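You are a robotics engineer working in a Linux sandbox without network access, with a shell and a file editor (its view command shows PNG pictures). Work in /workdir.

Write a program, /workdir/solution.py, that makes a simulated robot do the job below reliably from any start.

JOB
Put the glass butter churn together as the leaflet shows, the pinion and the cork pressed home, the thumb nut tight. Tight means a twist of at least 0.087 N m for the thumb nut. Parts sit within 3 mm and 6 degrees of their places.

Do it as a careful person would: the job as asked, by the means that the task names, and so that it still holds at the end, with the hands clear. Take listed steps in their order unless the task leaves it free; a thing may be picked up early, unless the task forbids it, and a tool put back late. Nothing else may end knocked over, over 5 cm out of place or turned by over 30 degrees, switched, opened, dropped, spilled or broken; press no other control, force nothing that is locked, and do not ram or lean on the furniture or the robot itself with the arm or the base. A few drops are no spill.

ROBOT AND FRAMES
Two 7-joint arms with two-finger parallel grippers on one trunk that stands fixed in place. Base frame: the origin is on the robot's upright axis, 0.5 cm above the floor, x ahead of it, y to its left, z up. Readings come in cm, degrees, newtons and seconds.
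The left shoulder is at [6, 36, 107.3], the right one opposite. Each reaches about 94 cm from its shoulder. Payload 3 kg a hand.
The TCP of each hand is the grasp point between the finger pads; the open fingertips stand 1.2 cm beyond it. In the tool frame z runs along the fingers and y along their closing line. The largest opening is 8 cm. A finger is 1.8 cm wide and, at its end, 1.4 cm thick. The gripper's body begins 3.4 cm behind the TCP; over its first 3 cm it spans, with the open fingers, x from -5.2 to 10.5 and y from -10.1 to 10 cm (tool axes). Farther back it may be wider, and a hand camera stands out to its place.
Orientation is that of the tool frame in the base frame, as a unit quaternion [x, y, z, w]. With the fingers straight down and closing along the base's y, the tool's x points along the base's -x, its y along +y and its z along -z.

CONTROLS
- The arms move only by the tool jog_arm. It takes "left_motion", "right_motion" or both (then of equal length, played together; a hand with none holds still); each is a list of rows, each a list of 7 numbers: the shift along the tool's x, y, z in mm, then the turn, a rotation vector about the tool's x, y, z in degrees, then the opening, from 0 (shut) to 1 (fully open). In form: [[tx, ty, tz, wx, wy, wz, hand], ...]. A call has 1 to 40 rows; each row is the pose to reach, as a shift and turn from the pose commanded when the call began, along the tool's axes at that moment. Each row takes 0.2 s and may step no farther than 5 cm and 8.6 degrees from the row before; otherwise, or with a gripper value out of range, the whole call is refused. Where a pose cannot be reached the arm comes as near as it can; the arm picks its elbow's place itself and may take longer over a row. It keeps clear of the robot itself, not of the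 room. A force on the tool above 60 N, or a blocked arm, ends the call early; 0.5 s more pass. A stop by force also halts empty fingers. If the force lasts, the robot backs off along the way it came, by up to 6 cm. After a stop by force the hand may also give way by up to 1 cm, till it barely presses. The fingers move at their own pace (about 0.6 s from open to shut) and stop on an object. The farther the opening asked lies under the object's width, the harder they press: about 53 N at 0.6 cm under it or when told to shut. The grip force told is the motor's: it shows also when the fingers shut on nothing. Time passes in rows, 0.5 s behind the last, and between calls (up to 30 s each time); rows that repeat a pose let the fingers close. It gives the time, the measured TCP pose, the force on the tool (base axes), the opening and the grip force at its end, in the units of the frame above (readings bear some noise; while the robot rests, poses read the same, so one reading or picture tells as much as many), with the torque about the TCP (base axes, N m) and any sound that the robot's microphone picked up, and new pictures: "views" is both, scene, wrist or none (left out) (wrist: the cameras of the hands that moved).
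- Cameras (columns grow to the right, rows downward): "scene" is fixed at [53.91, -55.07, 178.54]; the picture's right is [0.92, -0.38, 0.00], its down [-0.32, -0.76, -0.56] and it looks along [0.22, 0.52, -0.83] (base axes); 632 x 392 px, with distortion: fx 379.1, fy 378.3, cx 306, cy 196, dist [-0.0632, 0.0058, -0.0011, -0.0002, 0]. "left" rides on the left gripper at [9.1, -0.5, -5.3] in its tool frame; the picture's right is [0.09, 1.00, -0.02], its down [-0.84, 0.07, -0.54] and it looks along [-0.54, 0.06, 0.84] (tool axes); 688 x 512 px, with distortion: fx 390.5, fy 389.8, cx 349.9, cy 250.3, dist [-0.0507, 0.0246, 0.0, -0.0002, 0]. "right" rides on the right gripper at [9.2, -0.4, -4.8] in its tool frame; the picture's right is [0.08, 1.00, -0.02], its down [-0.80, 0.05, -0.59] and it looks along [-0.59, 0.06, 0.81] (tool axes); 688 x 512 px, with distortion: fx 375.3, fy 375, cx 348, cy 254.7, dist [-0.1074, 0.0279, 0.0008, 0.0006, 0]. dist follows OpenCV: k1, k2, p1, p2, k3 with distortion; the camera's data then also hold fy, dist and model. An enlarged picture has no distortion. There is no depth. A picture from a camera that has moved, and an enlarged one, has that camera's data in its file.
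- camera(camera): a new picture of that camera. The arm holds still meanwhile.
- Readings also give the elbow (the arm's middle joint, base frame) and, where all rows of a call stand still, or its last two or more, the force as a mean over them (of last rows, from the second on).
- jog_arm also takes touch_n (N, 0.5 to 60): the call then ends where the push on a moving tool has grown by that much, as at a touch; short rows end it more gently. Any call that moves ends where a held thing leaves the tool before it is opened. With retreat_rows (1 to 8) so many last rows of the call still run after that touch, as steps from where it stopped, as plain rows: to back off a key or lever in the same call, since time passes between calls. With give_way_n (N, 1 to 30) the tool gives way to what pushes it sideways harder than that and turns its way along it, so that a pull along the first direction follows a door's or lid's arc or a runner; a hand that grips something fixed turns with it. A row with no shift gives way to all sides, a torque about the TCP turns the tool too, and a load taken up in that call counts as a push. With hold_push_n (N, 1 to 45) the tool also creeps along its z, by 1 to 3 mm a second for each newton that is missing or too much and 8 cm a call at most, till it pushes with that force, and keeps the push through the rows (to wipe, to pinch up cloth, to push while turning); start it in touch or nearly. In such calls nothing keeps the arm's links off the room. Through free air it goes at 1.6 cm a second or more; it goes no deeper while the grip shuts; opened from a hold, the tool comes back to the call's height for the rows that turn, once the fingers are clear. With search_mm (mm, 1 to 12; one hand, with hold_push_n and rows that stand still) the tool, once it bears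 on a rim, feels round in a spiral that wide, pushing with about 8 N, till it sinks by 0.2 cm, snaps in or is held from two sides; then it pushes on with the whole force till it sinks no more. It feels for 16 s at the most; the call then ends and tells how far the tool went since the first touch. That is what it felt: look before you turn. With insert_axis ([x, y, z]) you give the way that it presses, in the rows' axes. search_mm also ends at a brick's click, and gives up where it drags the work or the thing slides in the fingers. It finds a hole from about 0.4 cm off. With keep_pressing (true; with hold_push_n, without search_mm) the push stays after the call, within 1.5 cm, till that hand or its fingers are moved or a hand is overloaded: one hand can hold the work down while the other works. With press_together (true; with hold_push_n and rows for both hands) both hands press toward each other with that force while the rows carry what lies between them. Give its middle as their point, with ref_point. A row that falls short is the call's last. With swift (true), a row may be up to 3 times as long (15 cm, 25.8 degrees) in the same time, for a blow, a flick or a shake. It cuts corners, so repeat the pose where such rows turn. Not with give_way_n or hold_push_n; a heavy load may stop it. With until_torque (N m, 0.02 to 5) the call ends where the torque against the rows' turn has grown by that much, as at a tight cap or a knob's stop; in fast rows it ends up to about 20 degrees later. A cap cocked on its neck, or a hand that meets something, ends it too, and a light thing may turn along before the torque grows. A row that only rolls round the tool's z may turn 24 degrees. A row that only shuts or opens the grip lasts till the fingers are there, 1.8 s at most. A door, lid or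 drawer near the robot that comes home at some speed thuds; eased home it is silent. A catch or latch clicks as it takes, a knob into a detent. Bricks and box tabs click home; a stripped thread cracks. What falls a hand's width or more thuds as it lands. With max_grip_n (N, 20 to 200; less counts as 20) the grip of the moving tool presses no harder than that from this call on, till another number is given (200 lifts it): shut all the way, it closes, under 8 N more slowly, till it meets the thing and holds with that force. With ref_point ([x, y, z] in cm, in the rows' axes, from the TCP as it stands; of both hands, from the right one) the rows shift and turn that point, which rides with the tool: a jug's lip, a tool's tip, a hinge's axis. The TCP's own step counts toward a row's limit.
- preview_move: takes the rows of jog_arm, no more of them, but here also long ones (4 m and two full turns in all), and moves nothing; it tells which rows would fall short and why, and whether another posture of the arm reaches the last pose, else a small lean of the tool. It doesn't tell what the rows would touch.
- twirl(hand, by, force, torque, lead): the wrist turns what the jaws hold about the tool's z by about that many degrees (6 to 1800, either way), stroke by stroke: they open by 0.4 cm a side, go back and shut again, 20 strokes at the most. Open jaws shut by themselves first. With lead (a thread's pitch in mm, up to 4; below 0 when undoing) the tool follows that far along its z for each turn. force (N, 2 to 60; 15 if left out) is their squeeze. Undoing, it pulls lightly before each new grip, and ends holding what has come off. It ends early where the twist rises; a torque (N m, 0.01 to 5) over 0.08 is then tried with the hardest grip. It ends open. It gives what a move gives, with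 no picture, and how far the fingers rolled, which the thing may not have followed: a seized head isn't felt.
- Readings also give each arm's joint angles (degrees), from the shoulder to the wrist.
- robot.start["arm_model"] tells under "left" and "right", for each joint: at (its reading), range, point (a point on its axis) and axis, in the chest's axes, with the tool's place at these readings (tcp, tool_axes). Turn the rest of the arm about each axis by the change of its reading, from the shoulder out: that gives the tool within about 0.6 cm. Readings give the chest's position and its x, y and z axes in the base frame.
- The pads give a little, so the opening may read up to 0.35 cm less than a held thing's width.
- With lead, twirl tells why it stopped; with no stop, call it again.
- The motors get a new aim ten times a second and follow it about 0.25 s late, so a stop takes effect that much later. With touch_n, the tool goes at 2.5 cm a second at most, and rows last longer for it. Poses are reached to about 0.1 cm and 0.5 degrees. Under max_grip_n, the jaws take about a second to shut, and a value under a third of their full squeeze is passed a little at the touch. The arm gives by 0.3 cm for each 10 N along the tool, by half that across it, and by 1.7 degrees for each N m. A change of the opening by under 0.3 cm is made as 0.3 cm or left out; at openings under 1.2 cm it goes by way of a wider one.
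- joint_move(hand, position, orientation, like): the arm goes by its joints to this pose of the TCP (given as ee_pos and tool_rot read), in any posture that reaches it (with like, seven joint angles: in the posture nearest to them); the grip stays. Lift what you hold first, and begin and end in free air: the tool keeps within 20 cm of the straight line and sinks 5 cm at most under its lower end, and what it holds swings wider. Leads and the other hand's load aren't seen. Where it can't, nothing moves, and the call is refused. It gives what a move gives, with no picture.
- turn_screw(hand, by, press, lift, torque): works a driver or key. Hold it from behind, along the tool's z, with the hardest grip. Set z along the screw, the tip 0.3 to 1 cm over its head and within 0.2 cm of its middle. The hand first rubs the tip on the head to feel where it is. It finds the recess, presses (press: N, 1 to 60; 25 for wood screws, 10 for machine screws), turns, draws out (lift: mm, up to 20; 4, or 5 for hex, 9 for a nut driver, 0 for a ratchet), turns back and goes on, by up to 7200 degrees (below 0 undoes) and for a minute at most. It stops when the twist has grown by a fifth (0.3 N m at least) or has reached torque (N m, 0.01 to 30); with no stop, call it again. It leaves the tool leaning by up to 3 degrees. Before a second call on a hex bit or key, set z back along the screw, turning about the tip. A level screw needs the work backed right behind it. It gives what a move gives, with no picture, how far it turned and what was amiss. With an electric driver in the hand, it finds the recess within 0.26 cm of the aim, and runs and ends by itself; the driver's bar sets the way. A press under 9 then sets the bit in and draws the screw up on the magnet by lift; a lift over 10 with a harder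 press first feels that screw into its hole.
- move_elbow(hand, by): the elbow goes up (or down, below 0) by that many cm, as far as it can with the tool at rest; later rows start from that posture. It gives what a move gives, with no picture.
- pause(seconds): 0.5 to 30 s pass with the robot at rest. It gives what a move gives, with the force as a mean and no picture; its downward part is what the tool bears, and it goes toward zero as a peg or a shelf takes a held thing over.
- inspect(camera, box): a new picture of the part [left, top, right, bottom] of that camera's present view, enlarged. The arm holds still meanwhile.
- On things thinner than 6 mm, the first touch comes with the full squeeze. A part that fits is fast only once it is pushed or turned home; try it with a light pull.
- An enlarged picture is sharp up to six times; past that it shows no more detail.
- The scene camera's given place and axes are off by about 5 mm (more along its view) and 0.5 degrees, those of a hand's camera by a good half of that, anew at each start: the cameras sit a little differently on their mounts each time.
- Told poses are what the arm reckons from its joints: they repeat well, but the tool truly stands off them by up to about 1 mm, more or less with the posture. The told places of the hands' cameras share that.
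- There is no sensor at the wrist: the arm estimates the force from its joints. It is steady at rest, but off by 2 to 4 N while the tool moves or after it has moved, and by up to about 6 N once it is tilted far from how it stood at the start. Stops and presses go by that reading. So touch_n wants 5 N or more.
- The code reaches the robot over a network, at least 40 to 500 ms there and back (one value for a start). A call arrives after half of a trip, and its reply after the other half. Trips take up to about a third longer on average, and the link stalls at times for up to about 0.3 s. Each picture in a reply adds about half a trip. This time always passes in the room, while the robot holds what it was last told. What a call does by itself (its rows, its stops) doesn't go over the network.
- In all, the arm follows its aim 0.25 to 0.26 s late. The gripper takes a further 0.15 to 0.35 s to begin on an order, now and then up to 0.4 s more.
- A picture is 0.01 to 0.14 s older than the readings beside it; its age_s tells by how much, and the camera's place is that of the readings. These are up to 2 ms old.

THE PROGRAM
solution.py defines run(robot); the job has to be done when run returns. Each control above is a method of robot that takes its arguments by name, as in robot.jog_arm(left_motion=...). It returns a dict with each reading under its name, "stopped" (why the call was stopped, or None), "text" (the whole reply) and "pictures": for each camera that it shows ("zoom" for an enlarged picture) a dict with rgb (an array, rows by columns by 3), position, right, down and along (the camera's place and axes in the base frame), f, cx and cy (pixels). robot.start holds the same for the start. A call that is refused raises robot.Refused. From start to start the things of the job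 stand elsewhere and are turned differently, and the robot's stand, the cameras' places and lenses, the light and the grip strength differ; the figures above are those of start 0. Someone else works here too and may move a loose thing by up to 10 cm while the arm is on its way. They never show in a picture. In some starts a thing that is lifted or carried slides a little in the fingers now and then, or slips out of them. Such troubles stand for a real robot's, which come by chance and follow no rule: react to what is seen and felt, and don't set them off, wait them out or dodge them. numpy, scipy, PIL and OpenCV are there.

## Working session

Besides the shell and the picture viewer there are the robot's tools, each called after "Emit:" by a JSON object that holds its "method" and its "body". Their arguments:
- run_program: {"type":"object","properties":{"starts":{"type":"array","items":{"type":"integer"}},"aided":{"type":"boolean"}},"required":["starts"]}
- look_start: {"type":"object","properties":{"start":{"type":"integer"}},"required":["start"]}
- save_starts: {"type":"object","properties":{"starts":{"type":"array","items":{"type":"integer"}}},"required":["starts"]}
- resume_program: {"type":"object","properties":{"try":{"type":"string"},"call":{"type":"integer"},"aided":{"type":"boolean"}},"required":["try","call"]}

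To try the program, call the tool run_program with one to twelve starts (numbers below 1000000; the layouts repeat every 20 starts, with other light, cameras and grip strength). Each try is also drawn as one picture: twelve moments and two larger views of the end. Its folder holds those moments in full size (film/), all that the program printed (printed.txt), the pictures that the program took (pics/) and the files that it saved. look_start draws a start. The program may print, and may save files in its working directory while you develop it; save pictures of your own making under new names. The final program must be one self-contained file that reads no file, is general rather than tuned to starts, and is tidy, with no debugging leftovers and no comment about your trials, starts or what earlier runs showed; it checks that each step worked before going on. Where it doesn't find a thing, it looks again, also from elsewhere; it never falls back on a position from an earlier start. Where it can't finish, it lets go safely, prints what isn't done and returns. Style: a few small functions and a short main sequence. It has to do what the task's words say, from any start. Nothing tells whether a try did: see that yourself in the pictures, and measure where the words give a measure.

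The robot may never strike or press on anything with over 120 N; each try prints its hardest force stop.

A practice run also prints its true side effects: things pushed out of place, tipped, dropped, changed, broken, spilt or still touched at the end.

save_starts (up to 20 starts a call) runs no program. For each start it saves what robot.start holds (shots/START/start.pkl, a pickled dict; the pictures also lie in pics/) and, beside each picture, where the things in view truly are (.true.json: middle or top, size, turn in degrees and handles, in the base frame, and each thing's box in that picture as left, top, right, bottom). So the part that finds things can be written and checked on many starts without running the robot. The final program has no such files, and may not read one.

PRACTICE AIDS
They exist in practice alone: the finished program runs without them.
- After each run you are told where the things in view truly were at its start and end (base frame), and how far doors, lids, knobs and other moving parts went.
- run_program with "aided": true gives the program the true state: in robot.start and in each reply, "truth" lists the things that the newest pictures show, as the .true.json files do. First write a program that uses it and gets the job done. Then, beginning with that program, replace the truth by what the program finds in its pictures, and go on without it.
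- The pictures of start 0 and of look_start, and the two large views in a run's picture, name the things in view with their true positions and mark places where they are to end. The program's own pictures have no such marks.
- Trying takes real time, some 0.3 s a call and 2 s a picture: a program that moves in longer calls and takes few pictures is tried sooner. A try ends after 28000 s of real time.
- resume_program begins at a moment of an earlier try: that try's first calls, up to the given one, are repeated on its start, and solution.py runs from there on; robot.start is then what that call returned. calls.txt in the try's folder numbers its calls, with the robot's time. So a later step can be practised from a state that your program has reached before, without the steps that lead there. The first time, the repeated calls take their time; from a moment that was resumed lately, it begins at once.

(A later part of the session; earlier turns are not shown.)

```bash
cd /workdir && ls && wc -l src/* dev/* && cat src/10_things.py
```

```text
dev
pics
runs
shots
solution.py
src
start0
  186 src/10_things.py
  257 src/20_vision.py
  127 src/30_hand.py
  149 src/40_bench.py
  208 src/50_job.py
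   48 dev/ba.py
   45 dev/base.py
   63 dev/base2.py
    5 dev/build.py
   33 dev/collect.py
   47 dev/gba.py
   19 dev/head.py
    6 dev/lib.py
   49 dev/log.py
   41 dev/meas.py
   12 dev/mont.py
   22 dev/rec.py
    8 dev/show.py
   27 dev/viz.py
 1352 total
"""Put the glass butter churn together: paddle, lid, pinion, crank wheel, washer, thumb nut, cork.

Lengths are in cm and angles in degrees. Things are found by fitting edge models to the hand cameras'
pictures; the kit's size and the counter's height are measured anew at every start.
"""
from dataclasses import dataclass, field, replace
from functools import lru_cache

import cv2
import numpy as np
from scipy.spatial.transform import Rotation

UP = np.array([0.0, 0.0, 1.0])


class Trouble(Exception):
    """A step did not work."""


# ---------------------------------------------------------------- geometry

def norm(vectors):
    return np.linalg.norm(vectors, axis=-1)


def wrap(angle, period=360):
    return (angle + period / 2) % period - period / 2


def bearing(vector):
    return np.degrees(np.arctan2(vector[1], vector[0]))


def level(angle):
    """Horizontal unit vectors at these bearings."""
    angle = np.radians(angle)
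    return np.stack([np.cos(angle), np.sin(angle), 0 * angle], axis=-1)


def at_height(point, z):
    return np.array([point[0], point[1], z])


def turn(rotvec):
    return Rotation.from_rotvec(rotvec, degrees=True).as_matrix()


def turn_vector(matrix):
    return Rotation.from_matrix(matrix).as_rotvec(degrees=True)


def attitude(heading, lean):
    """Tool axes: fingers closing level, leaning from straight down toward the heading, camera ahead."""
    return turn(UP * heading) @ turn([0, -lean, 0]) @ np.diag([1.0, -1.0, -1.0])


# ---------------------------------------------------------------- the kit

@dataclass
class Shape:
    """A thing at its nominal size, upright on its foot."""
    drums: tuple = ()   # solid cylinders: (radius, bottom, top, x of the axis)
    rings: tuple = ()   # further circular edges: (radius, height, x of the axis)
    wires: tuple = ()   # further straight edges: (end, end)
    bulk: tuple = ()    # further cylinders that a hand has to keep out of
    colour: str = ""
    patch: tuple = ()   # where the colour shows from above: (radius, height)
    yaws: tuple = (0,)  # turns about its axis that change its outline
    turns: tuple = ()   # turns that only move its stud or handle


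def gear_wires(teeth, root, tip):
    corners = [level(360 * (tooth + part) / teeth) * radius + UP * 0.89 for tooth in range(teeth)
               for part, radius in ((0, root), (0.17, tip), (0.45, tip), (0.62, root))]
    return tuple(zip(corners, corners[1:] + corners[:1]))


def blade_wires():
    edges = [((3.6, -0.3, 8.4), (3.6, 0.3, 8.4))]
    edges += [((0.5, y, 8.4), (3.6, y, 8.4)) for y in (-0.3, 0.3)]
    return tuple(np.array(edge) @ turn(UP * angle) for edge in edges for angle in (0, 90, 180, 270))


def pad_wires():
    tip = ((0.85, 4.2, 1.03), (0.85, 5.15, 1.03))
    return tuple(np.array(edge) * [1, side, 1] for edge in (*PAD_SEAMS, tip) for side in (-1, 1))


PAD_SEAMS = (((0.9, 4.93, -0.45), (0.9, 4.93, 0.9)), ((0.75, 4.81, -0.555), (-0.7, 4.81, -0.555)))
STUD, CORK_HOLE, HANDLE = 4.31, -3.0, 2.53
SHAPES = {
    "pads": Shape(wires=pad_wires()),
    "jar": Shape(rings=((4.9, 12.2, 0), (5.4, 13, 0), (5.35, 0.6, 0), (1.2, 3.2, 0), (0.9, 3.2, 0), (0.44, 2.5, 0)),
                 bulk=((5.8, 0, 13.16, 0),)),
    "paddle": Shape(drums=((0.4, 8.5, 16.07, 0),), rings=((0.2, 16.4, 0),), wires=blade_wires(),
                    bulk=((3.7, 3, 8.5, 0), (0.4, 0, 16.4, 0)), colour="wood", patch=(0.55, 8.5),
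                    yaws=range(0, 90, 4)),
    "lid": Shape(drums=((5.7, 0, 1.35, 0), (1.205, 1.5, 3.12, 0), (0.9, 1.5, 3.12, STUD), (0.4, 3.12, 5.56, STUD)),
                 rings=((0.465, 3.12, 0), (0.728, 1.5, CORK_HOLE), (0.29, 5.78, STUD)), bulk=((0.4, 3, 5.8, STUD),),
                 colour="teal", patch=(5.0, 1.5), turns=range(0, 360, 3)),
    "stud": Shape(drums=((0.4, 4.8, 5.56, 0),), rings=((0.29, 5.78, 0),)),
    "pinion": Shape(drums=((0.752, 0.92, 1.83, 0),), rings=((0.443, 1.83, 0),), wires=gear_wires(12, 0.925, 1.235),
                    bulk=((1.24, 0, 0.9, 0),), colour="brass", patch=(0.65, 1.83), yaws=range(0, 30, 5)),
    "wheel": Shape(drums=((0.905, 0.87, 1.29, 0), (0.32, 0.87, 3.5, HANDLE), (0.59, 3.95, 5.97, HANDLE)),
                   rings=((0.445, 1.29, 0), (0.3, 6.45, HANDLE)), wires=gear_wires(35, 2.975, 3.295),
                   bulk=((3.3, 0, 0.9, 0), (0.62, 3.5, 6.5, HANDLE)), colour="red", patch=(2.4, 0.87),
                   yaws=range(0, 10, 2), turns=tuple(np.arange(35) * 360 / 35)),
    "washer": Shape(drums=((1.05, 0, 0.3, 0),), rings=((0.432, 0.3, 0),), colour="steel", patch=(0.75, 0.3)),
    "nut": Shape(drums=((1.3, 0.25, 1.55, 0),), rings=((1.25, 1.7, 0),), bulk=((1.3, 0, 1.72, 0),),
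                 colour="brass", patch=(0.6, 1.72)),
    "cork": Shape(drums=((1.095, 0.6, 1.95, 0),), rings=((0.895, 2.23, 0),), bulk=((1.1, 0, 2.23, 0),),
                  colour="wood", patch=(0.6, 2.23)),
}


@dataclass
class Thing:
    """A shape, stretched to the kit's size, at a pose."""
    name: str
    foot: np.ndarray
    scale: np.ndarray
    axes: np.ndarray = field(default_factory=lambda: np.eye(3))

    @property
    def shape(self):
        return SHAPES[self.name]

    @property
    def yaw(self):
        return bearing(self.axes[:, 0])

    @property
    def tilt(self):
        return np.degrees(np.arccos(min(1, self.axes[2, 2])))

    def world(self, points):
        return self.foot + (np.asarray(points) * self.scale) @ self.axes.T

    def local(self, points):
        return (points - self.foot) @ self.axes / self.scale

    def nudged(self, step):
        """After a shift (3 numbers), a turn (3) and a relative growth in width and height (2)."""
        return Thing(self.name, self.foot + step[:3], self.scale * (1 + step[[6, 6, 7]]), turn(step[3:6]) @ self.axes)

    def cylinders(self):
        """Upright cylinders that hold the thing: rows of x, y, top, radius."""
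        return np.array([[*self.world([x, 0, top]), radius * self.scale[0]]
                         for radius, _, top, x in self.shape.drums + self.shape.bulk])

    def hull(self):
        """Points all round the thing."""
        return self.world(np.vstack([level(np.arange(0, 360, 30)) * radius + [x, 0, z]
                                     for radius, *ends, x in self.shape.drums + self.shape.bulk for z in ends]))


@dataclass
class Step:
    """How a part is taken and where it goes. Heights on the part and on its base are nominal."""
    side: str           # the hand that fits it
    rest: float         # the height of its foot over the counter as it is laid out
    grip: tuple         # x of the gripped axis, and the height that the fingertips come down to
    width: float        # the width there
    squeeze: float      # newtons
    base: str           # what it goes on
    seat: tuple         # x and height of its foot on the base
    entry: float        # the height on the base at which it has to be threaded on
    press: float = 0    # newtons that press it home


STEPS = {
    "paddle": Step("left", 1.0, (0, 14.0), 0.8, 40, "jar", (0, 1.0), 3.25),
    "lid": Step("left", 1.0, (0, 1.75), 2.4, 60, "jar", (0, 12.15), 17.4),
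    "pinion": Step("right", 1.0, (0, 0.3), 2.0, 60, "lid", (0, 3.25), 5.25, 45),
    "wheel": Step("right", 2.0, (HANDLE, 3.9), 1.2, 50, "lid", (STUD, 3.12), 5.78),
    "washer": Step("right", 2.0, (0, -0.7), 2.1, 30, "lid", (STUD, 4.43), 5.78),
    "nut": Step("right", 1.0, (0, 0.3), 2.55, 40, "lid", (STUD, 5.48), 5.78),
    "cork": Step("right", 1.2, (0, 0.95), 2.2, 60, "lid", (CORK_HOLE, 0.9), 1.5, 45),
}


def grip_point(part, heading, lean):
    """Where the TCP goes to take a part."""
    x, tips = STEPS[part.name].grip
    depth = 1.1 * np.cos(np.radians(lean)) + 0.9 * np.sin(np.radians(lean))
    return part.world([x, 0, tips + depth / part.scale[2]]) - level(heading) * 0.3 * min(lean / 35, 1)
```

```bash
cd /workdir && cat src/30_hand.py src/40_bench.py
```

```text
# ---------------------------------------------------------------- a hand and its camera

@lru_cache
def gripper_points(opening):
    """Points that fill the fingers, the gripper, its camera and the wrist, in the tool frame."""
    y = opening / 2
    blocks = (((-0.9, 0.9), (y, y + 1.4), (-0.6, 1.1)), ((-1.1, 1.1), (y + 0.3, y + 2), (-1.9, -1)),
              ((-1.1, 1.1), (y + 0.3, y + 2.6), (-3.4, -2.3)), ((-2, 2), (0, 10.3), (-4, -3.4)),
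              ((-2.8, 2.8), (0, 10.3), (-9, -5)), ((-5.2, -3.2), (0, 1.6), (-8, -4)),
              ((3.5, 6.5), (0, 2), (-6, -5)), ((7.2, 10.8), (0, 2.4), (-5, -3.4)), ((-4.5, 4.5), (0, 4.5), (-14, -10)))
    grids = [np.meshgrid(*(np.linspace(a, b, int(b - a) + 2) for a, b in block)) for block in blocks]
    half = np.vstack([np.reshape(grid, (3, -1)).T for grid in grids])
    return np.vstack([half, half * [1, -1, 1]])


class Hand:
    """One arm. It keeps the last readings (tcp, axes, gap) and the pose it was sent to (aim, heading, lean)."""

    def __init__(self, robot, side):
        self.robot, self.side = robot, side
        self.outward = 1 if side == "left" else -1
        self.shoulder = np.add(robot.start["chest position"], [6, 36 * self.outward, 0])
        self.read(robot.start)
        self.heading, self.opening = 180 * self.outward, min(self.gap, 8)
        self.accept_pose()
        self.camera_turn, self.camera_shift = np.eye(3), np.zeros(3)
        self.lens = self.look()
        self.hold = None

    def read(self, reply):
        self.reply = reply
        self.tcp = np.array(reply[self.side + "_ee_pos"], float)
        self.axes = Rotation.from_quat(reply[self.side + "_tool_rot"]).as_matrix()
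        self.gap = reply[self.side + "_finger_gap"]
        self.twist = reply[self.side + "_wrist_torque"][2]

    def accept_pose(self):
        """Takes the measured pose as the commanded one."""
        self.aim, self.aim_axes = self.tcp, self.axes
        self.heading += wrap(bearing(self.axes[:, 1]) + 90 - self.heading)
        self.lean = np.degrees(np.arcsin(self.axes[2, 0]))

    def facing(self, point):
        return bearing(point - self.shoulder)

    def spare_reach(self, point, heading, lean):
        """How much farther the wrist could be from the shoulder at this pose."""
        along = attitude(heading, lean)[:, 2]
        wrist = point - 20.7 * along - self.shoulder
        return 71.9 - np.hypot(wrist @ along, norm(np.cross(wrist, along)) - 8.8)

    def headings(self, point, lean):
        """The headings that the wrist can take over a point."""
        return self.facing(point) + self.outward * (np.arange(-40, 76, 5) if lean > 10 else np.arange(-25, 286, 5))

    @property
    def held(self):
        """The thing in the fingers, in the base frame (`hold` has it in the tool's)."""
        return self.hold and replace(self.hold, foot=self.tcp + self.axes @ self.hold.foot,
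                                     axes=self.axes @ self.hold.axes)

    @held.setter
    def held(self, thing):
        self.hold = thing and replace(thing, foot=(thing.foot - self.tcp) @ self.axes, axes=self.axes.T @ thing.axes)

    def row(self, point, axes, opening):
        shift, spin = (point - self.aim) @ self.aim_axes * 10, turn_vector(self.aim_axes.T @ axes)
        return [float(value) for value in (*shift, *spin, opening / 8)]

    def jog(self, rows, **options):
        self.read(self.robot.jog_arm(**{self.side + "_motion": rows}, **options))
        return self.reply["stopped"]

    def move(self, point, heading=None, lean=None, step=3.0, **options):
        """Moves on a straight line, `step` cm a row. Gives the reason if it was stopped on the way."""
        start = np.array([*self.aim, self.heading, self.lean])
        goal = np.array([*point, self.heading if heading is None else heading, self.lean if lean is None else lean])
        rolls_only = max(abs(start[4]), abs(goal[4])) < 1e-6
        count = max(norm((goal - start)[:3]) / step, norm((goal - start)[3:]) / (16 if rolls_only else 7.5), 1)
        stations = np.linspace(start, goal, int(np.ceil(count)) + 1)[1:]
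        for leg in np.array_split(stations, len(stations) // 40 + 1):
            stopped = self.jog([self.row(at[:3], attitude(*at[3:]), self.opening) for at in leg], **options)
            if stopped:
                self.heading = min(leg, key=lambda at: norm(at[:3] - self.tcp)
                                   + norm(turn_vector(self.axes.T @ attitude(*at[3:]))))[3]
                self.accept_pose()
                return stopped
            self.aim, (self.heading, self.lean) = leg[-1, :3], leg[-1, 3:]
            self.aim_axes = attitude(self.heading, self.lean)
        return None

    def settle(self, within=0.03):
        """Works off the error that the joints' friction leaves."""
        for _ in range(7):
            error, skew = self.aim - self.tcp, turn_vector(self.aim_axes @ self.axes.T)
            if norm(error * [1, 1, 0.5]) < within and norm(skew) < 15 * within:
                return
            self.jog([self.row(self.aim + 0.8 * error, turn(0.8 * skew) @ self.aim_axes, self.opening)])

    def grip(self, opening, **options):
        self.opening = min(opening, 8)
        self.jog([self.row(self.aim, self.aim_axes, self.opening)] * 2, **options)

    def look(self):
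        return View(self.robot.camera(camera=self.side)["pictures"][self.side], self)

    def zoom(self, points, margin):
        """An enlarged picture of these points and a margin around them."""
        lens = self.lens
        points = lens.tcp + (points - self.tcp) @ self.axes @ lens.tool.T
        pixels, margin = lens.project(points), margin * lens.density(points.mean(0))
        low, high = np.clip([pixels.min(0) - margin, pixels.max(0) + margin], 0, lens.size)
        half = lens.size / 2 * np.clip(max((high - low) / lens.size), 1 / 6, 0.99)
        middle = np.clip((low + high) / 2, half, lens.size - half)
        box = [int(edge) for edge in (*(middle - half), *(middle + half))]
        return View(self.robot.inspect(camera=self.side, box=box)["pictures"]["zoom"], self)

    def calibrate(self):
        """Corrects the camera's told place by where it sees the open finger pads."""
        self.grip(8)
        pads = Thing("pads", self.tcp, np.ones(3), self.axes)
        views = [self.zoom(pads.world([[0.4, 4.8 * side, 0]]), 2) for side in (-1, 1)]
        seen, share = fit(views, place_pads(views, pads), freedom(0.5, 0.5, 0.1, 0.3), reach=12)
        if share > 0.8:
            self.camera_turn, self.camera_shift = seen.axes.T @ self.axes, (self.tcp - seen.foot) @ seen.axes
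            self.lens = self.look()
        return share > 0.8
# ---------------------------------------------------------------- the bench

STATIONS = ((66, 24), (66, 6), (70, 40), (74, 18), (56, 30), (66, -10))   # x, and y toward the hand's own side
FOUND = 0.5   # the share of its edges that a thing has to show


class Bench:
    """Where the things were last seen, and how a hand looks at them and gets about among them."""

    def __init__(self, robot):
        self.hands = {side: Hand(robot, side) for side in ("left", "right")}
        self.things, self.fitted = {}, []
        self.counter, self.scale = None, np.ones(3)
        self.ceiling = min(hand.tcp[2] for hand in self.hands.values()) - 3

    def cylinders(self, without=None):
        return np.vstack([np.zeros((0, 4))] + [thing.cylinders() for name, thing in self.things.items()
                                               if name != without])

    def lowest(self, hand, point, heading, lean, margin):
        """The lowest height of the TCP over a point at which the hand and its load clear everything."""
        if self.counter is None:
            return self.ceiling
        body = np.vstack([gripper_points(round(hand.gap, 1))] + ([hand.hold.hull()] if hand.hold else []))
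        body = body @ attitude(heading, lean).T + at_height(point, 0)
        radii = np.zeros(len(body))
        if hand.hold:
            body = np.vstack([body, at_height(point, 0) + attitude(heading, lean) @ hand.hold.foot])
            radii = np.append(radii, hand.hold.cylinders()[:, 3].max())
        posts = self.cylinders()
        near = norm(body[:, None, :2] - posts[:, :2]) < radii[:, None] + posts[:, 3] + margin
        ground = np.where(near, posts[:, 2], 0).max(1, initial=self.counter + 2.2)
        return (ground - body[:, 2]).max() + margin / 2

    def travel(self, hand, point, heading, lean):
        """Goes over the things to a point, or to as near above it as is clear."""
        start, goal = np.array([*hand.aim, hand.heading, hand.lean]), np.array([*point, heading, lean])
        span = norm((goal - start)[:2]) + norm((goal - start)[3:]) / 5
        height = max(self.lowest(hand, at[:3], *at[3:], 1.2 if span < 10 else 3.5)
                     for at in np.linspace(start, goal, int(span / 1.5) + 2))
        end = at_height(point, max(point[2], self.lowest(hand, point, heading, lean, 1.2)))
        stopped = hand.aim[2] < height - 0.05 and hand.move(at_height(hand.aim, height))
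        stopped = stopped or hand.move(at_height(end, max(height, end[2])), heading, lean)
        stopped = stopped or end[2] < height - 0.05 and hand.move(end)
        if stopped:
            raise Trouble(f"the {hand.side} hand was stopped on its way: {stopped}")

    def park(self, hand):
        self.travel(hand, np.array([58, 36 * hand.outward, self.ceiling]), 0, 35)

    def note(self, thing):
        """Keeps a thing's pose; what is fitted on it goes along."""
        old = self.things.get(thing.name)
        self.things[thing.name] = thing
        churn = ["jar"] + self.fitted
        if old and thing.name == ("lid" if "lid" in churn else "jar"):
            spin = thing.axes @ old.axes.T
            for other in (self.things[name] for name in churn if name != thing.name and name in self.things):
                other.foot, other.axes = thing.foot + spin @ (other.foot - old.foot), spin @ other.axes

    def glance(self, hand, guess, slack, spread):
        """Looks for a thing near a guess from where the hand is. Gives the thing, or None, and the picture."""
        turned = [replace(guess, axes=guess.axes @ turn(UP * yaw)).hull() for yaw in (0, 90, 180, 270)]
        view = hand.zoom(np.vstack(turned), slack + 0.2)
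        others = [thing for thing in (hand.held, *self.things.values()) if thing and thing.name != guess.name]
        seen, share = recognise(view, guess, slack, spread, others)
        return seen if share > FOUND else None, view

    def spot(self, hand, view, name):
        """Tries the likeliest places for a thing in a wide picture."""
        rests = (STEPS[name].seat[1],) if name in self.fitted else (STEPS[name].rest, 0) if name in STEPS else (0,)
        for rest in rests:
            middle = Thing(name, at_height(view.eye, self.counter + rest * self.scale[2]), self.scale)
            for guess in search(view, middle, 28, 0.25, middle.shape.yaws, count=3):
                in_view = view.shows(guess.hull()) & ~behind_fingers(guess.hull(), view)
                if in_view.mean() > 0.8 and colour_match(view, guess, np.zeros((1, 3)))[0] > 0.2:
                    seen = self.glance(hand, guess, 1.0, freedom(height=0.3))[0]
                    if seen:
                        return seen
        return None

    def scan(self, hand, names):
        """Looks for things from one place after another, till all are found."""
        missing = list(names)
        known = [self.things[name].foot - [8, 0, 0] for name in missing[:1] if name in self.things]
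        for station in known + [np.array([x, y * hand.outward, 0]) for x, y in STATIONS]:
            self.travel(hand, at_height(station, self.ceiling), hand.facing(station), max(hand.lean, 35))
            view = hand.look()
            for seen in filter(None, [self.spot(hand, view, name) for name in missing]):
                self.note(seen)
                missing.remove(seen.name)
            if not missing:
                return
        raise Trouble("could not find the " + ", the ".join(missing))

    def behold(self, hand, name, point, heading, lean, spread):
        """Looks closely at a thing, with the TCP at a point or above it; hunts for it if it is gone."""
        self.travel(hand, point, heading, lean)
        seen, view = self.glance(hand, self.things[name], 1.0, spread)
        if not seen:
            self.scan(hand, [name])
            raise Trouble(f"the {name} was not where it had been")
        self.note(seen)
        return view

    def examine(self, hand, name, heading, lean, spread):
        """Measures a loose part from two sides, the second with the fingers over it, and checks that it lies still."""
        views, places = [], []
        for back in (4, 0):
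            point = grip_point(self.things[name], heading, lean) - level(heading) * back + UP * (2 + back / 2)
            views.append(self.behold(hand, name, point, heading, lean, spread))
            places.append(grip_point(self.things[name], heading, lean))
        if norm((places[1] - places[0])[:2]) > 0.3:
            raise Trouble(f"the {name} does not lie still")
        self.note(fit(views, self.things[name], spread)[0])
        return self.things[name]

    def survey(self):
        """Calibrates the cameras, finds the counter's height and the kit's size, and then every part."""
        left, right = self.hands.values()
        for hand in (right, left):
            calibrated = hand.calibrate()
            self.park(hand)
            if not (calibrated or hand.calibrate()):
                raise Trouble(f"the {hand.side} camera does not see its fingers")
        views, lid = [], None
        for station in (np.array([x, y, self.ceiling]) for x, y in STATIONS):
            self.travel(left, station, left.facing(station), 35)
            views.append(left.look())
            lid = rough_lid(views)
            lid = lid and self.glance(left, fit(views, lid, freedom(height=1, width=0.1))[0], 0.6,
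                                      freedom(width=0.05, tallness=0.05))[0]
            if lid:
                break
        else:
            raise Trouble("could not find the lid")
        self.take_measure(lid)
        self.scan(left, ["jar", "paddle"])
        for name, spread in (("lid", freedom(height=0.5, width=0.01, tallness=0.05)),
                             ("paddle", freedom(height=0.03, tallness=0.03))):
            self.take_measure(self.examine(left, name, left.facing(self.things[name].foot), 35, spread))

    def take_measure(self, part):
        """Takes the kit's size and the counter's height from a part that stands on its board."""
        self.scale, self.counter = part.scale, part.foot[2] - STEPS[part.name].rest * part.scale[2]
        self.ceiling = self.counter + 25
        self.note(part)
        for thing in self.things.values():
            thing.scale = self.scale
```

```bash
cd /workdir && cat src/50_job.py dev/log.py dev/rec.py dev/build.py
```

```text
# ---------------------------------------------------------------- choosing how to hold the hand

def seat_of(bench, name):
    """A part as it is to sit on its base."""
    step = STEPS[name]
    base = bench.things[step.base]
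    yaw = base.yaw
    if name == "lid":   # the stud points away from the hand that will turn the nut, a little toward the other's way
        hand = nearer_hand(bench)
        yaw = hand.facing(base.foot) + 15 * hand.outward
    return Thing(name, base.world([step.seat[0], 0, step.seat[1]]), bench.scale, turn(UP * yaw))


def nearer_hand(bench):
    return min(bench.hands.values(), key=lambda hand: norm(bench.things["jar"].foot - hand.shoulder))


def opening_for(part):
    return round(max(STEPS[part.name].width * part.scale[0] + 1.1, 2.6), 1)


def strain(bench, hand, part, heading, lean, rise):
    """How awkward a grip is: crowded, near the end of the arm's reach (up to `rise` above it), or askew."""
    point = grip_point(part, heading, lean)
    posts = np.vstack([bench.cylinders(without=part.name), part.cylinders()])
    posts = posts[norm(posts[:, :2] - grip_point(part, heading, 0)[:2]) > posts[:, 3]]
    body = point + gripper_points(opening_for(part)) @ attitude(heading, lean).T
    room = np.maximum(norm(body[:, None, :2] - posts[:, :2]) - posts[:, 3], body[:, 2:] - posts[:, 2]).min(0)
    spare = min(hand.spare_reach(point + UP * z, heading, lean) for z in (0, rise))
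    return (10 * (room.min(initial=9) < 0.1 or spare < 0.2) + 0.4 * (np.maximum(1.2 - room, 0) ** 2).sum()
            + 0.2 * max(2.5 - spare, 0) + abs(heading - hand.facing(point)) * (lean + 3) / 8000)


def plan(bench, hand, part, goal, leans, any_turn):
    """The least awkward way to bring a part to a goal: strain, lean, heading to take it, heading to leave it."""
    rise = 15 if part.name == "paddle" else 8 if part.name == "lid" else 4
    options = []
    for lean in leans:
        takes, leaves = hand.headings(part.foot, lean), hand.headings(goal.foot, lean)
        costs = np.add.outer([strain(bench, hand, part, heading, lean, rise) for heading in takes],
                             [strain(bench, hand, goal, heading, lean, rise) for heading in leaves])
        if not any_turn:
            costs += (wrap(leaves - takes[:, None] - goal.yaw + part.yaw) / (25 if part.name == "lid" else 8)) ** 2
        take, leave = np.unravel_index(costs.argmin(), costs.shape)
        options.append((costs.min() + 0.01 * abs(lean - leans[0]), lean, takes[take], leaves[leave]))
    return min(options)


# ---------------------------------------------------------------- handling a part

def check_hold(hand):
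    """Measures how the part sits in the fingers."""
    part = hand.held
    if hand.gap < 0.5 * STEPS[part.name].width:
        raise Trouble(f"the {part.name} is not in the fingers")
    view = hand.zoom(part.hull(), 0.6)
    pivot = grip_point(part, hand.heading, hand.lean)
    guesses = [replace(part, foot=pivot + spin @ (part.foot - pivot), axes=spin @ part.axes)
               for spin in (turn(UP * yaw) for yaw in ((0, -5, 5, -10, 10) if part.shape.wires or part.shape.turns else (0,)))]
    seen, share = max((fit([view], search(view, guess, 0.4, 0.05)[0], freedom(0.3, 0.2, 2), reach=12)
                       for guess in guesses), key=lambda found: found[1])
    if share < FOUND - 0.1:
        raise Trouble(f"the {part.name} does not sit well in the fingers")
    hand.held = seen


def pick(bench, hand, name, heading, lean):
    step = STEPS[name]
    hand.grip(opening_for(bench.things[name]))
    part = bench.examine(hand, name, heading, lean, freedom(height=0.2, tilt=0 if name == "paddle" else 0.5))
    point = grip_point(part, heading, lean)
    hand.move(at_height(point, hand.aim[2]))
    if hand.move(point, step=0.5, touch_n=10):
        raise Trouble(f"the fingers met something over the {name}")
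    hand.settle(0.05)
    hand.held = bench.things.pop(name)
    hand.grip(0, max_grip_n=step.squeeze)
    hand.move(hand.aim + UP * 2.5, step=0.8)
    check_hold(hand)


def pose_for(hand, goal, heading, keyed):
    """The TCP's place, heading and lean that stand the held part upright at a goal."""
    lean = np.degrees(np.arctan2(hand.hold.axes[0, 2], -hand.hold.axes[2, 2]))
    lean = hand.lean if abs(lean - hand.lean) < 1 else lean
    if keyed:
        heading += wrap(goal.yaw - bearing(attitude(heading, lean) @ hand.hold.axes[:, 0]))
    return goal.foot - attitude(heading, lean) @ hand.hold.foot, heading, lean


def lower(hand, height):
    """Lowers the held part till it bears on something. Gives how far above this height its foot stays."""
    for _ in range(2):
        hand.move(hand.aim - UP * (hand.held.foot[2] - height + 0.4), step=0.25, touch_n=7)
        if hand.held.foot[2] - height < 0.15:
            break
    return hand.held.foot[2] - height


def release(bench, hand):
    part = hand.held
    hand.grip(opening_for(part))
    hand.held = None
    bench.things[part.name] = part
    hand.move(hand.aim + UP * 2.5, step=1)


def turn_round(bench, hand, name, yaw):
    """Lifts a part with the hand upright and puts it down again, turned toward a yaw."""
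    goal = replace(bench.things[name], axes=turn(UP * yaw))
    _, lean, take, leave = plan(bench, hand, bench.things[name], goal, (0,), any_turn=False)
    pick(bench, hand, name, take, lean)
    point, leave, lean = pose_for(hand, goal, leave, keyed=False)
    bench.travel(hand, point, leave, lean)
    lower(hand, goal.foot[2])
    release(bench, hand)


def take_up(bench, hand, name):
    """Picks a part up so that it can be fitted. Gives the heading to fit it with."""
    leans, keyed = (35, 41, 47), bool(SHAPES[name].turns)
    for _ in range(3):
        part, seat = bench.things[name], seat_of(bench, name)
        least, _, best_take, best_leave = plan(bench, hand, replace(part, axes=seat.axes), seat, leans, any_turn=True)
        cost, lean, take, leave = plan(bench, hand, part, seat, leans, any_turn=not keyed)
        if cost < least + 1:
            break
        turn_round(bench, hand, name, seat.yaw + best_take - best_leave)
    pick(bench, hand, name, take, lean)
    return leave


def find_entry(bench, hand, name, heading):
    """Looks past the held part at the point where it has to be threaded on."""
    step, seat = STEPS[name], seat_of(bench, name)
    point, heading, lean = pose_for(hand, seat, heading, keyed=name == "wheel")
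    back = 2.8 + hand.hold.cylinders()[:, 3].max()
    point = point + UP * ((step.entry - step.seat[1]) * bench.scale[2] + 1.5) - level(heading) * back
    bench.behold(hand, step.base, point, heading, lean, freedom(height=0.1))
    entry = bench.things[step.base].world([step.seat[0], 0, step.entry])
    if name == "lid":
        paddle = bench.glance(hand, bench.things["paddle"], 0.3, freedom(0.1, 0.05, 3))[0]
        return paddle.world([0, 0, 16.4]) if paddle else entry
    if step.seat[0] == STUD:
        view = hand.zoom(entry[None], 1.2)
        stud = Thing("stud", bench.things["lid"].world([STUD, 0, 0]), bench.scale)
        stud, share = recognise(view, stud, 0.15, freedom(0.1, 0.02))
        return stud.world([0, 0, step.entry]) if share > FOUND else entry
    return entry


def thread_on(bench, hand, name, heading):
    """Brings the held part over its place and down onto it."""
    step = STEPS[name]
    for trial in range(8):
        entry = find_entry(bench, hand, name, heading) + (trial > 1) * 0.1 * level(trial * 140)
        seat = seat_of(bench, name)
        above = replace(seat, foot=entry + UP * 0.4)
        bench.travel(hand, *pose_for(hand, above, heading, keyed=name == "wheel"))
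        check_hold(hand)
        point, heading, lean = pose_for(hand, above, heading, keyed=name == "wheel")
        hand.move(at_height(point, hand.aim[2]), heading, lean)
        if not hand.move(point, step=0.5, touch_n=10):
            hand.settle()
            if lower(hand, seat.foot[2]) < (0.6 if step.press else 0.2):
                return
        hand.move(at_height(hand.aim, max(point[2], hand.aim[2]) + 0.5), step=0.5)
    raise Trouble(f"the {name} does not go on")


def press_home(hand, force):
    hand.jog([hand.row(hand.aim, hand.aim_axes, hand.opening)] * 10, hold_push_n=force,
             insert_axis=[float(value) for value in -UP @ hand.aim_axes])
    hand.accept_pose()


def check_seat(bench, hand, name):
    """Looks whether a part sits in its place."""
    base, heading = STEPS[name].base, hand.heading
    point = at_height(bench.things[base].foot, hand.aim[2] + 2) - level(heading) * 5
    bench.behold(hand, base if name != "lid" else name, point, heading, hand.lean, freedom(height=0.1))
    seat = seat_of(bench, name)
    seen = bench.glance(hand, seat, 0.6, freedom(height=0.3, tilt=2))[0]
    if not seen or norm(seen.foot - seat.foot) > 0.3 or seen.tilt > 6:
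        print("CHECK FAILED", name)
    bench.things[name] = seen or seat


def install(bench, name):
    hand = bench.hands[STEPS[name].side]
    thread_on(bench, hand, name, take_up(bench, hand, name))
    if STEPS[name].press:
        press_home(hand, STEPS[name].press)
    release(bench, hand)
    bench.fitted.append(name)
    check_seat(bench, hand, name)


def run(robot):
    bench = Bench(robot)
    left, right = bench.hands.values()
    bench.survey()
    for name in ("paddle", "lid"):
        install(bench, name)
    bench.park(left)
    bench.scan(right, ["wheel", "pinion", "washer", "nut", "cork"])
    for name in ("pinion", "wheel", "washer", "nut", "cork"):
        install(bench, name)
# ---- dev: logging
import time as _time
FITS=[]; DEPTH=[0]; CLOCK=[0,None]
def say(*a): print(f'{CLOCK[0]:5.0f} #{CLOCK[1].n}'+' '*DEPTH[0],*a)
def _fmt(x):
    if isinstance(x,Thing):
        s=f'{x.name}{x.foot} y{x.yaw:.0f} t{x.tilt:.1f}'
        if x.name in TRUTH and 'jar' in TRUTH: t=true_thing(x.name); s+=f' ERR{x.foot-t.foot} y{wrap(x.yaw-t.yaw):.0f} t{TRUTH[x.name]["tilt"]}'
        return s
    if isinstance(x,(float,np.floating)): return f'{x:.2f}'
    if isinstance(x,(tuple,list)): return ' '.join(_fmt(y) for y in x)
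    if isinstance(x,View): return f'v{x.index}'
    if isinstance(x,(Bench,Hand)) or x is None or isinstance(x,np.ndarray) and x.size>3: return ''
    return str(x)
def _trace(owner,name,enter=False,extra=None):
    f=owner[name] if isinstance(owner,dict) else getattr(owner,name)
    def g(*a,**k):
        if enter: say('>',name,_fmt(a)); DEPTH[0]+=1
        try: r=f(*a,**k)
        except Trouble as e: say('TROUBLE in',name,e); raise
        finally: DEPTH[0]-=enter
        if not enter: say(name,_fmt(r),extra(*a,**k) if extra else '')
        return r
    owner.__setitem__(name,g) if isinstance(owner,dict) else setattr(owner,name,g)
_fit=fit
def fit(views,guess,spread,others=(),reach=8):
    t,q=_fit(views,guess,spread,others,reach); FITS.append(([v.index for v in views],dict(vars(t)),q,[dict(vars(o)) for o in others],dict(vars(guess)))); return t,q
def _best(): return f'q{max(f[2] for f in FITS if f[0]==FITS[-1][0]):.2f} v{FITS[-1][0]}'
_jog=Hand.jog
def _j(self,rows,**k):
    r=_jog(self,rows,**k); CLOCK[0]=self.reply['time']; heard=[l for l in self.reply['text'].split('\n') if l.startswith('heard')]
    if r or heard or 'hold_push_n' in k: say('  jog',k.keys()-{'insert_axis'},str(r)[:90],*heard,self.tcp,'f',self.reply[self.side+'_wrist_force'],'gap',self.gap)
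    return r
Hand.jog=_j
G=globals()
for n in ('install','turn_round','pick','thread_on','check_seat','screw_nut','recover','put_back'):
    if n in G: _trace(G,n,True)
for n in ('plan','lower','rough_lid'): _trace(G,n)
_trace(G,'find_entry',extra=lambda b,h,n,*a:(_best(),true_thing('lid').world([STEPS[n].seat[0],0,STEPS[n].entry]) if TRUTH else ''))
_trace(G,'check_hold',extra=lambda h,*a:f'{_fmt(h.held)} {_best()} gap {h.gap} in hand {h.hold.foot}')
_trace(Bench,'glance',extra=lambda b,h,g,*a:f'({g.name} q{FITS[-1][2]:.2f})'); _trace(Bench,'examine'); _trace(Bench,'scan',True)
_trace(Bench,'take_measure',extra=lambda b,p:f'{b.counter:.2f} {b.scale*100}'+(f' true {true_thing("jar").foot[2]} {true_thing("jar").scale*100}' if 'jar' in TRUTH else ''))
_trace(Hand,'calibrate',extra=lambda h:(h.camera_shift,_best()))
_run=run
def run(robot):
    CLOCK[1]=robot=Spy(robot); t0=_time.process_time()
    try: _run(robot)
    finally:
        say('END cpu',round(_time.process_time()-t0),'pics',len(REC)); pickle.dump(REC,open('rec.pkl','wb')); pickle.dump(FITS,open('fits.pkl','wb'))
# ---- dev: record views and truth
import pickle
np.set_printoptions(suppress=True, precision=2, linewidth=200)
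REC=[]; TRUTH={}; TAG=['']
def _key(n): return n.split()[-1].replace('bung','cork') if 'board' not in n else n.split()[1]+'board'
def _truth(r):
    for t in r.get('truth',[]) or []: TRUTH[_key(t['name'])]=t
    return r
class Spy:
    def __init__(s,robot): s._r=robot; s.start=_truth(robot.start); s.Refused=robot.Refused; s.n=0
    def __getattr__(s,k):
        def f(**kw): s.n+=1; return _truth(getattr(s._r,k)(**kw))
        return f
_vinit=View.__init__
def _v(self,picture,hand):
    _vinit(self,picture,hand); self.index=len(REC)
    pic=dict(picture); pic['png']=cv2.imencode('.png',np.asarray(pic.pop('rgb'),np.uint8))[1]
    REC.append(dict(pic=pic,side=hand.side,p=hand.tcp,R=hand.axes,gap=hand.gap,tint=0,cal=(hand.camera_turn,hand.camera_shift),tag=TAG[0],T=dict(TRUTH)))
View.__init__=_v
def true_thing(n,T=TRUTH):
    t=T[n]; sx=T['jar']['size'][0]/11.6; sz=T['jar']['size'][2]/13.16
    return Thing(n,np.array([*t['centre'][:2],t['foot_top_z'][0]]),np.array([sx,sx,sz]),turn(UP*t['yaw']))
"""python3 dev/build.py [extra files...] : concatenate src/*.py (+ dev add-ons) into solution.py"""
import sys,glob
files=sorted(glob.glob('/workdir/src/*.py'))+sys.argv[1:]
s='\n\n'.join(open(f).read() for f in files)
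compile(s,'solution.py','exec'); open('/workdir/solution.py','w').write(s); print(len(s.split('\n')),'lines')
```

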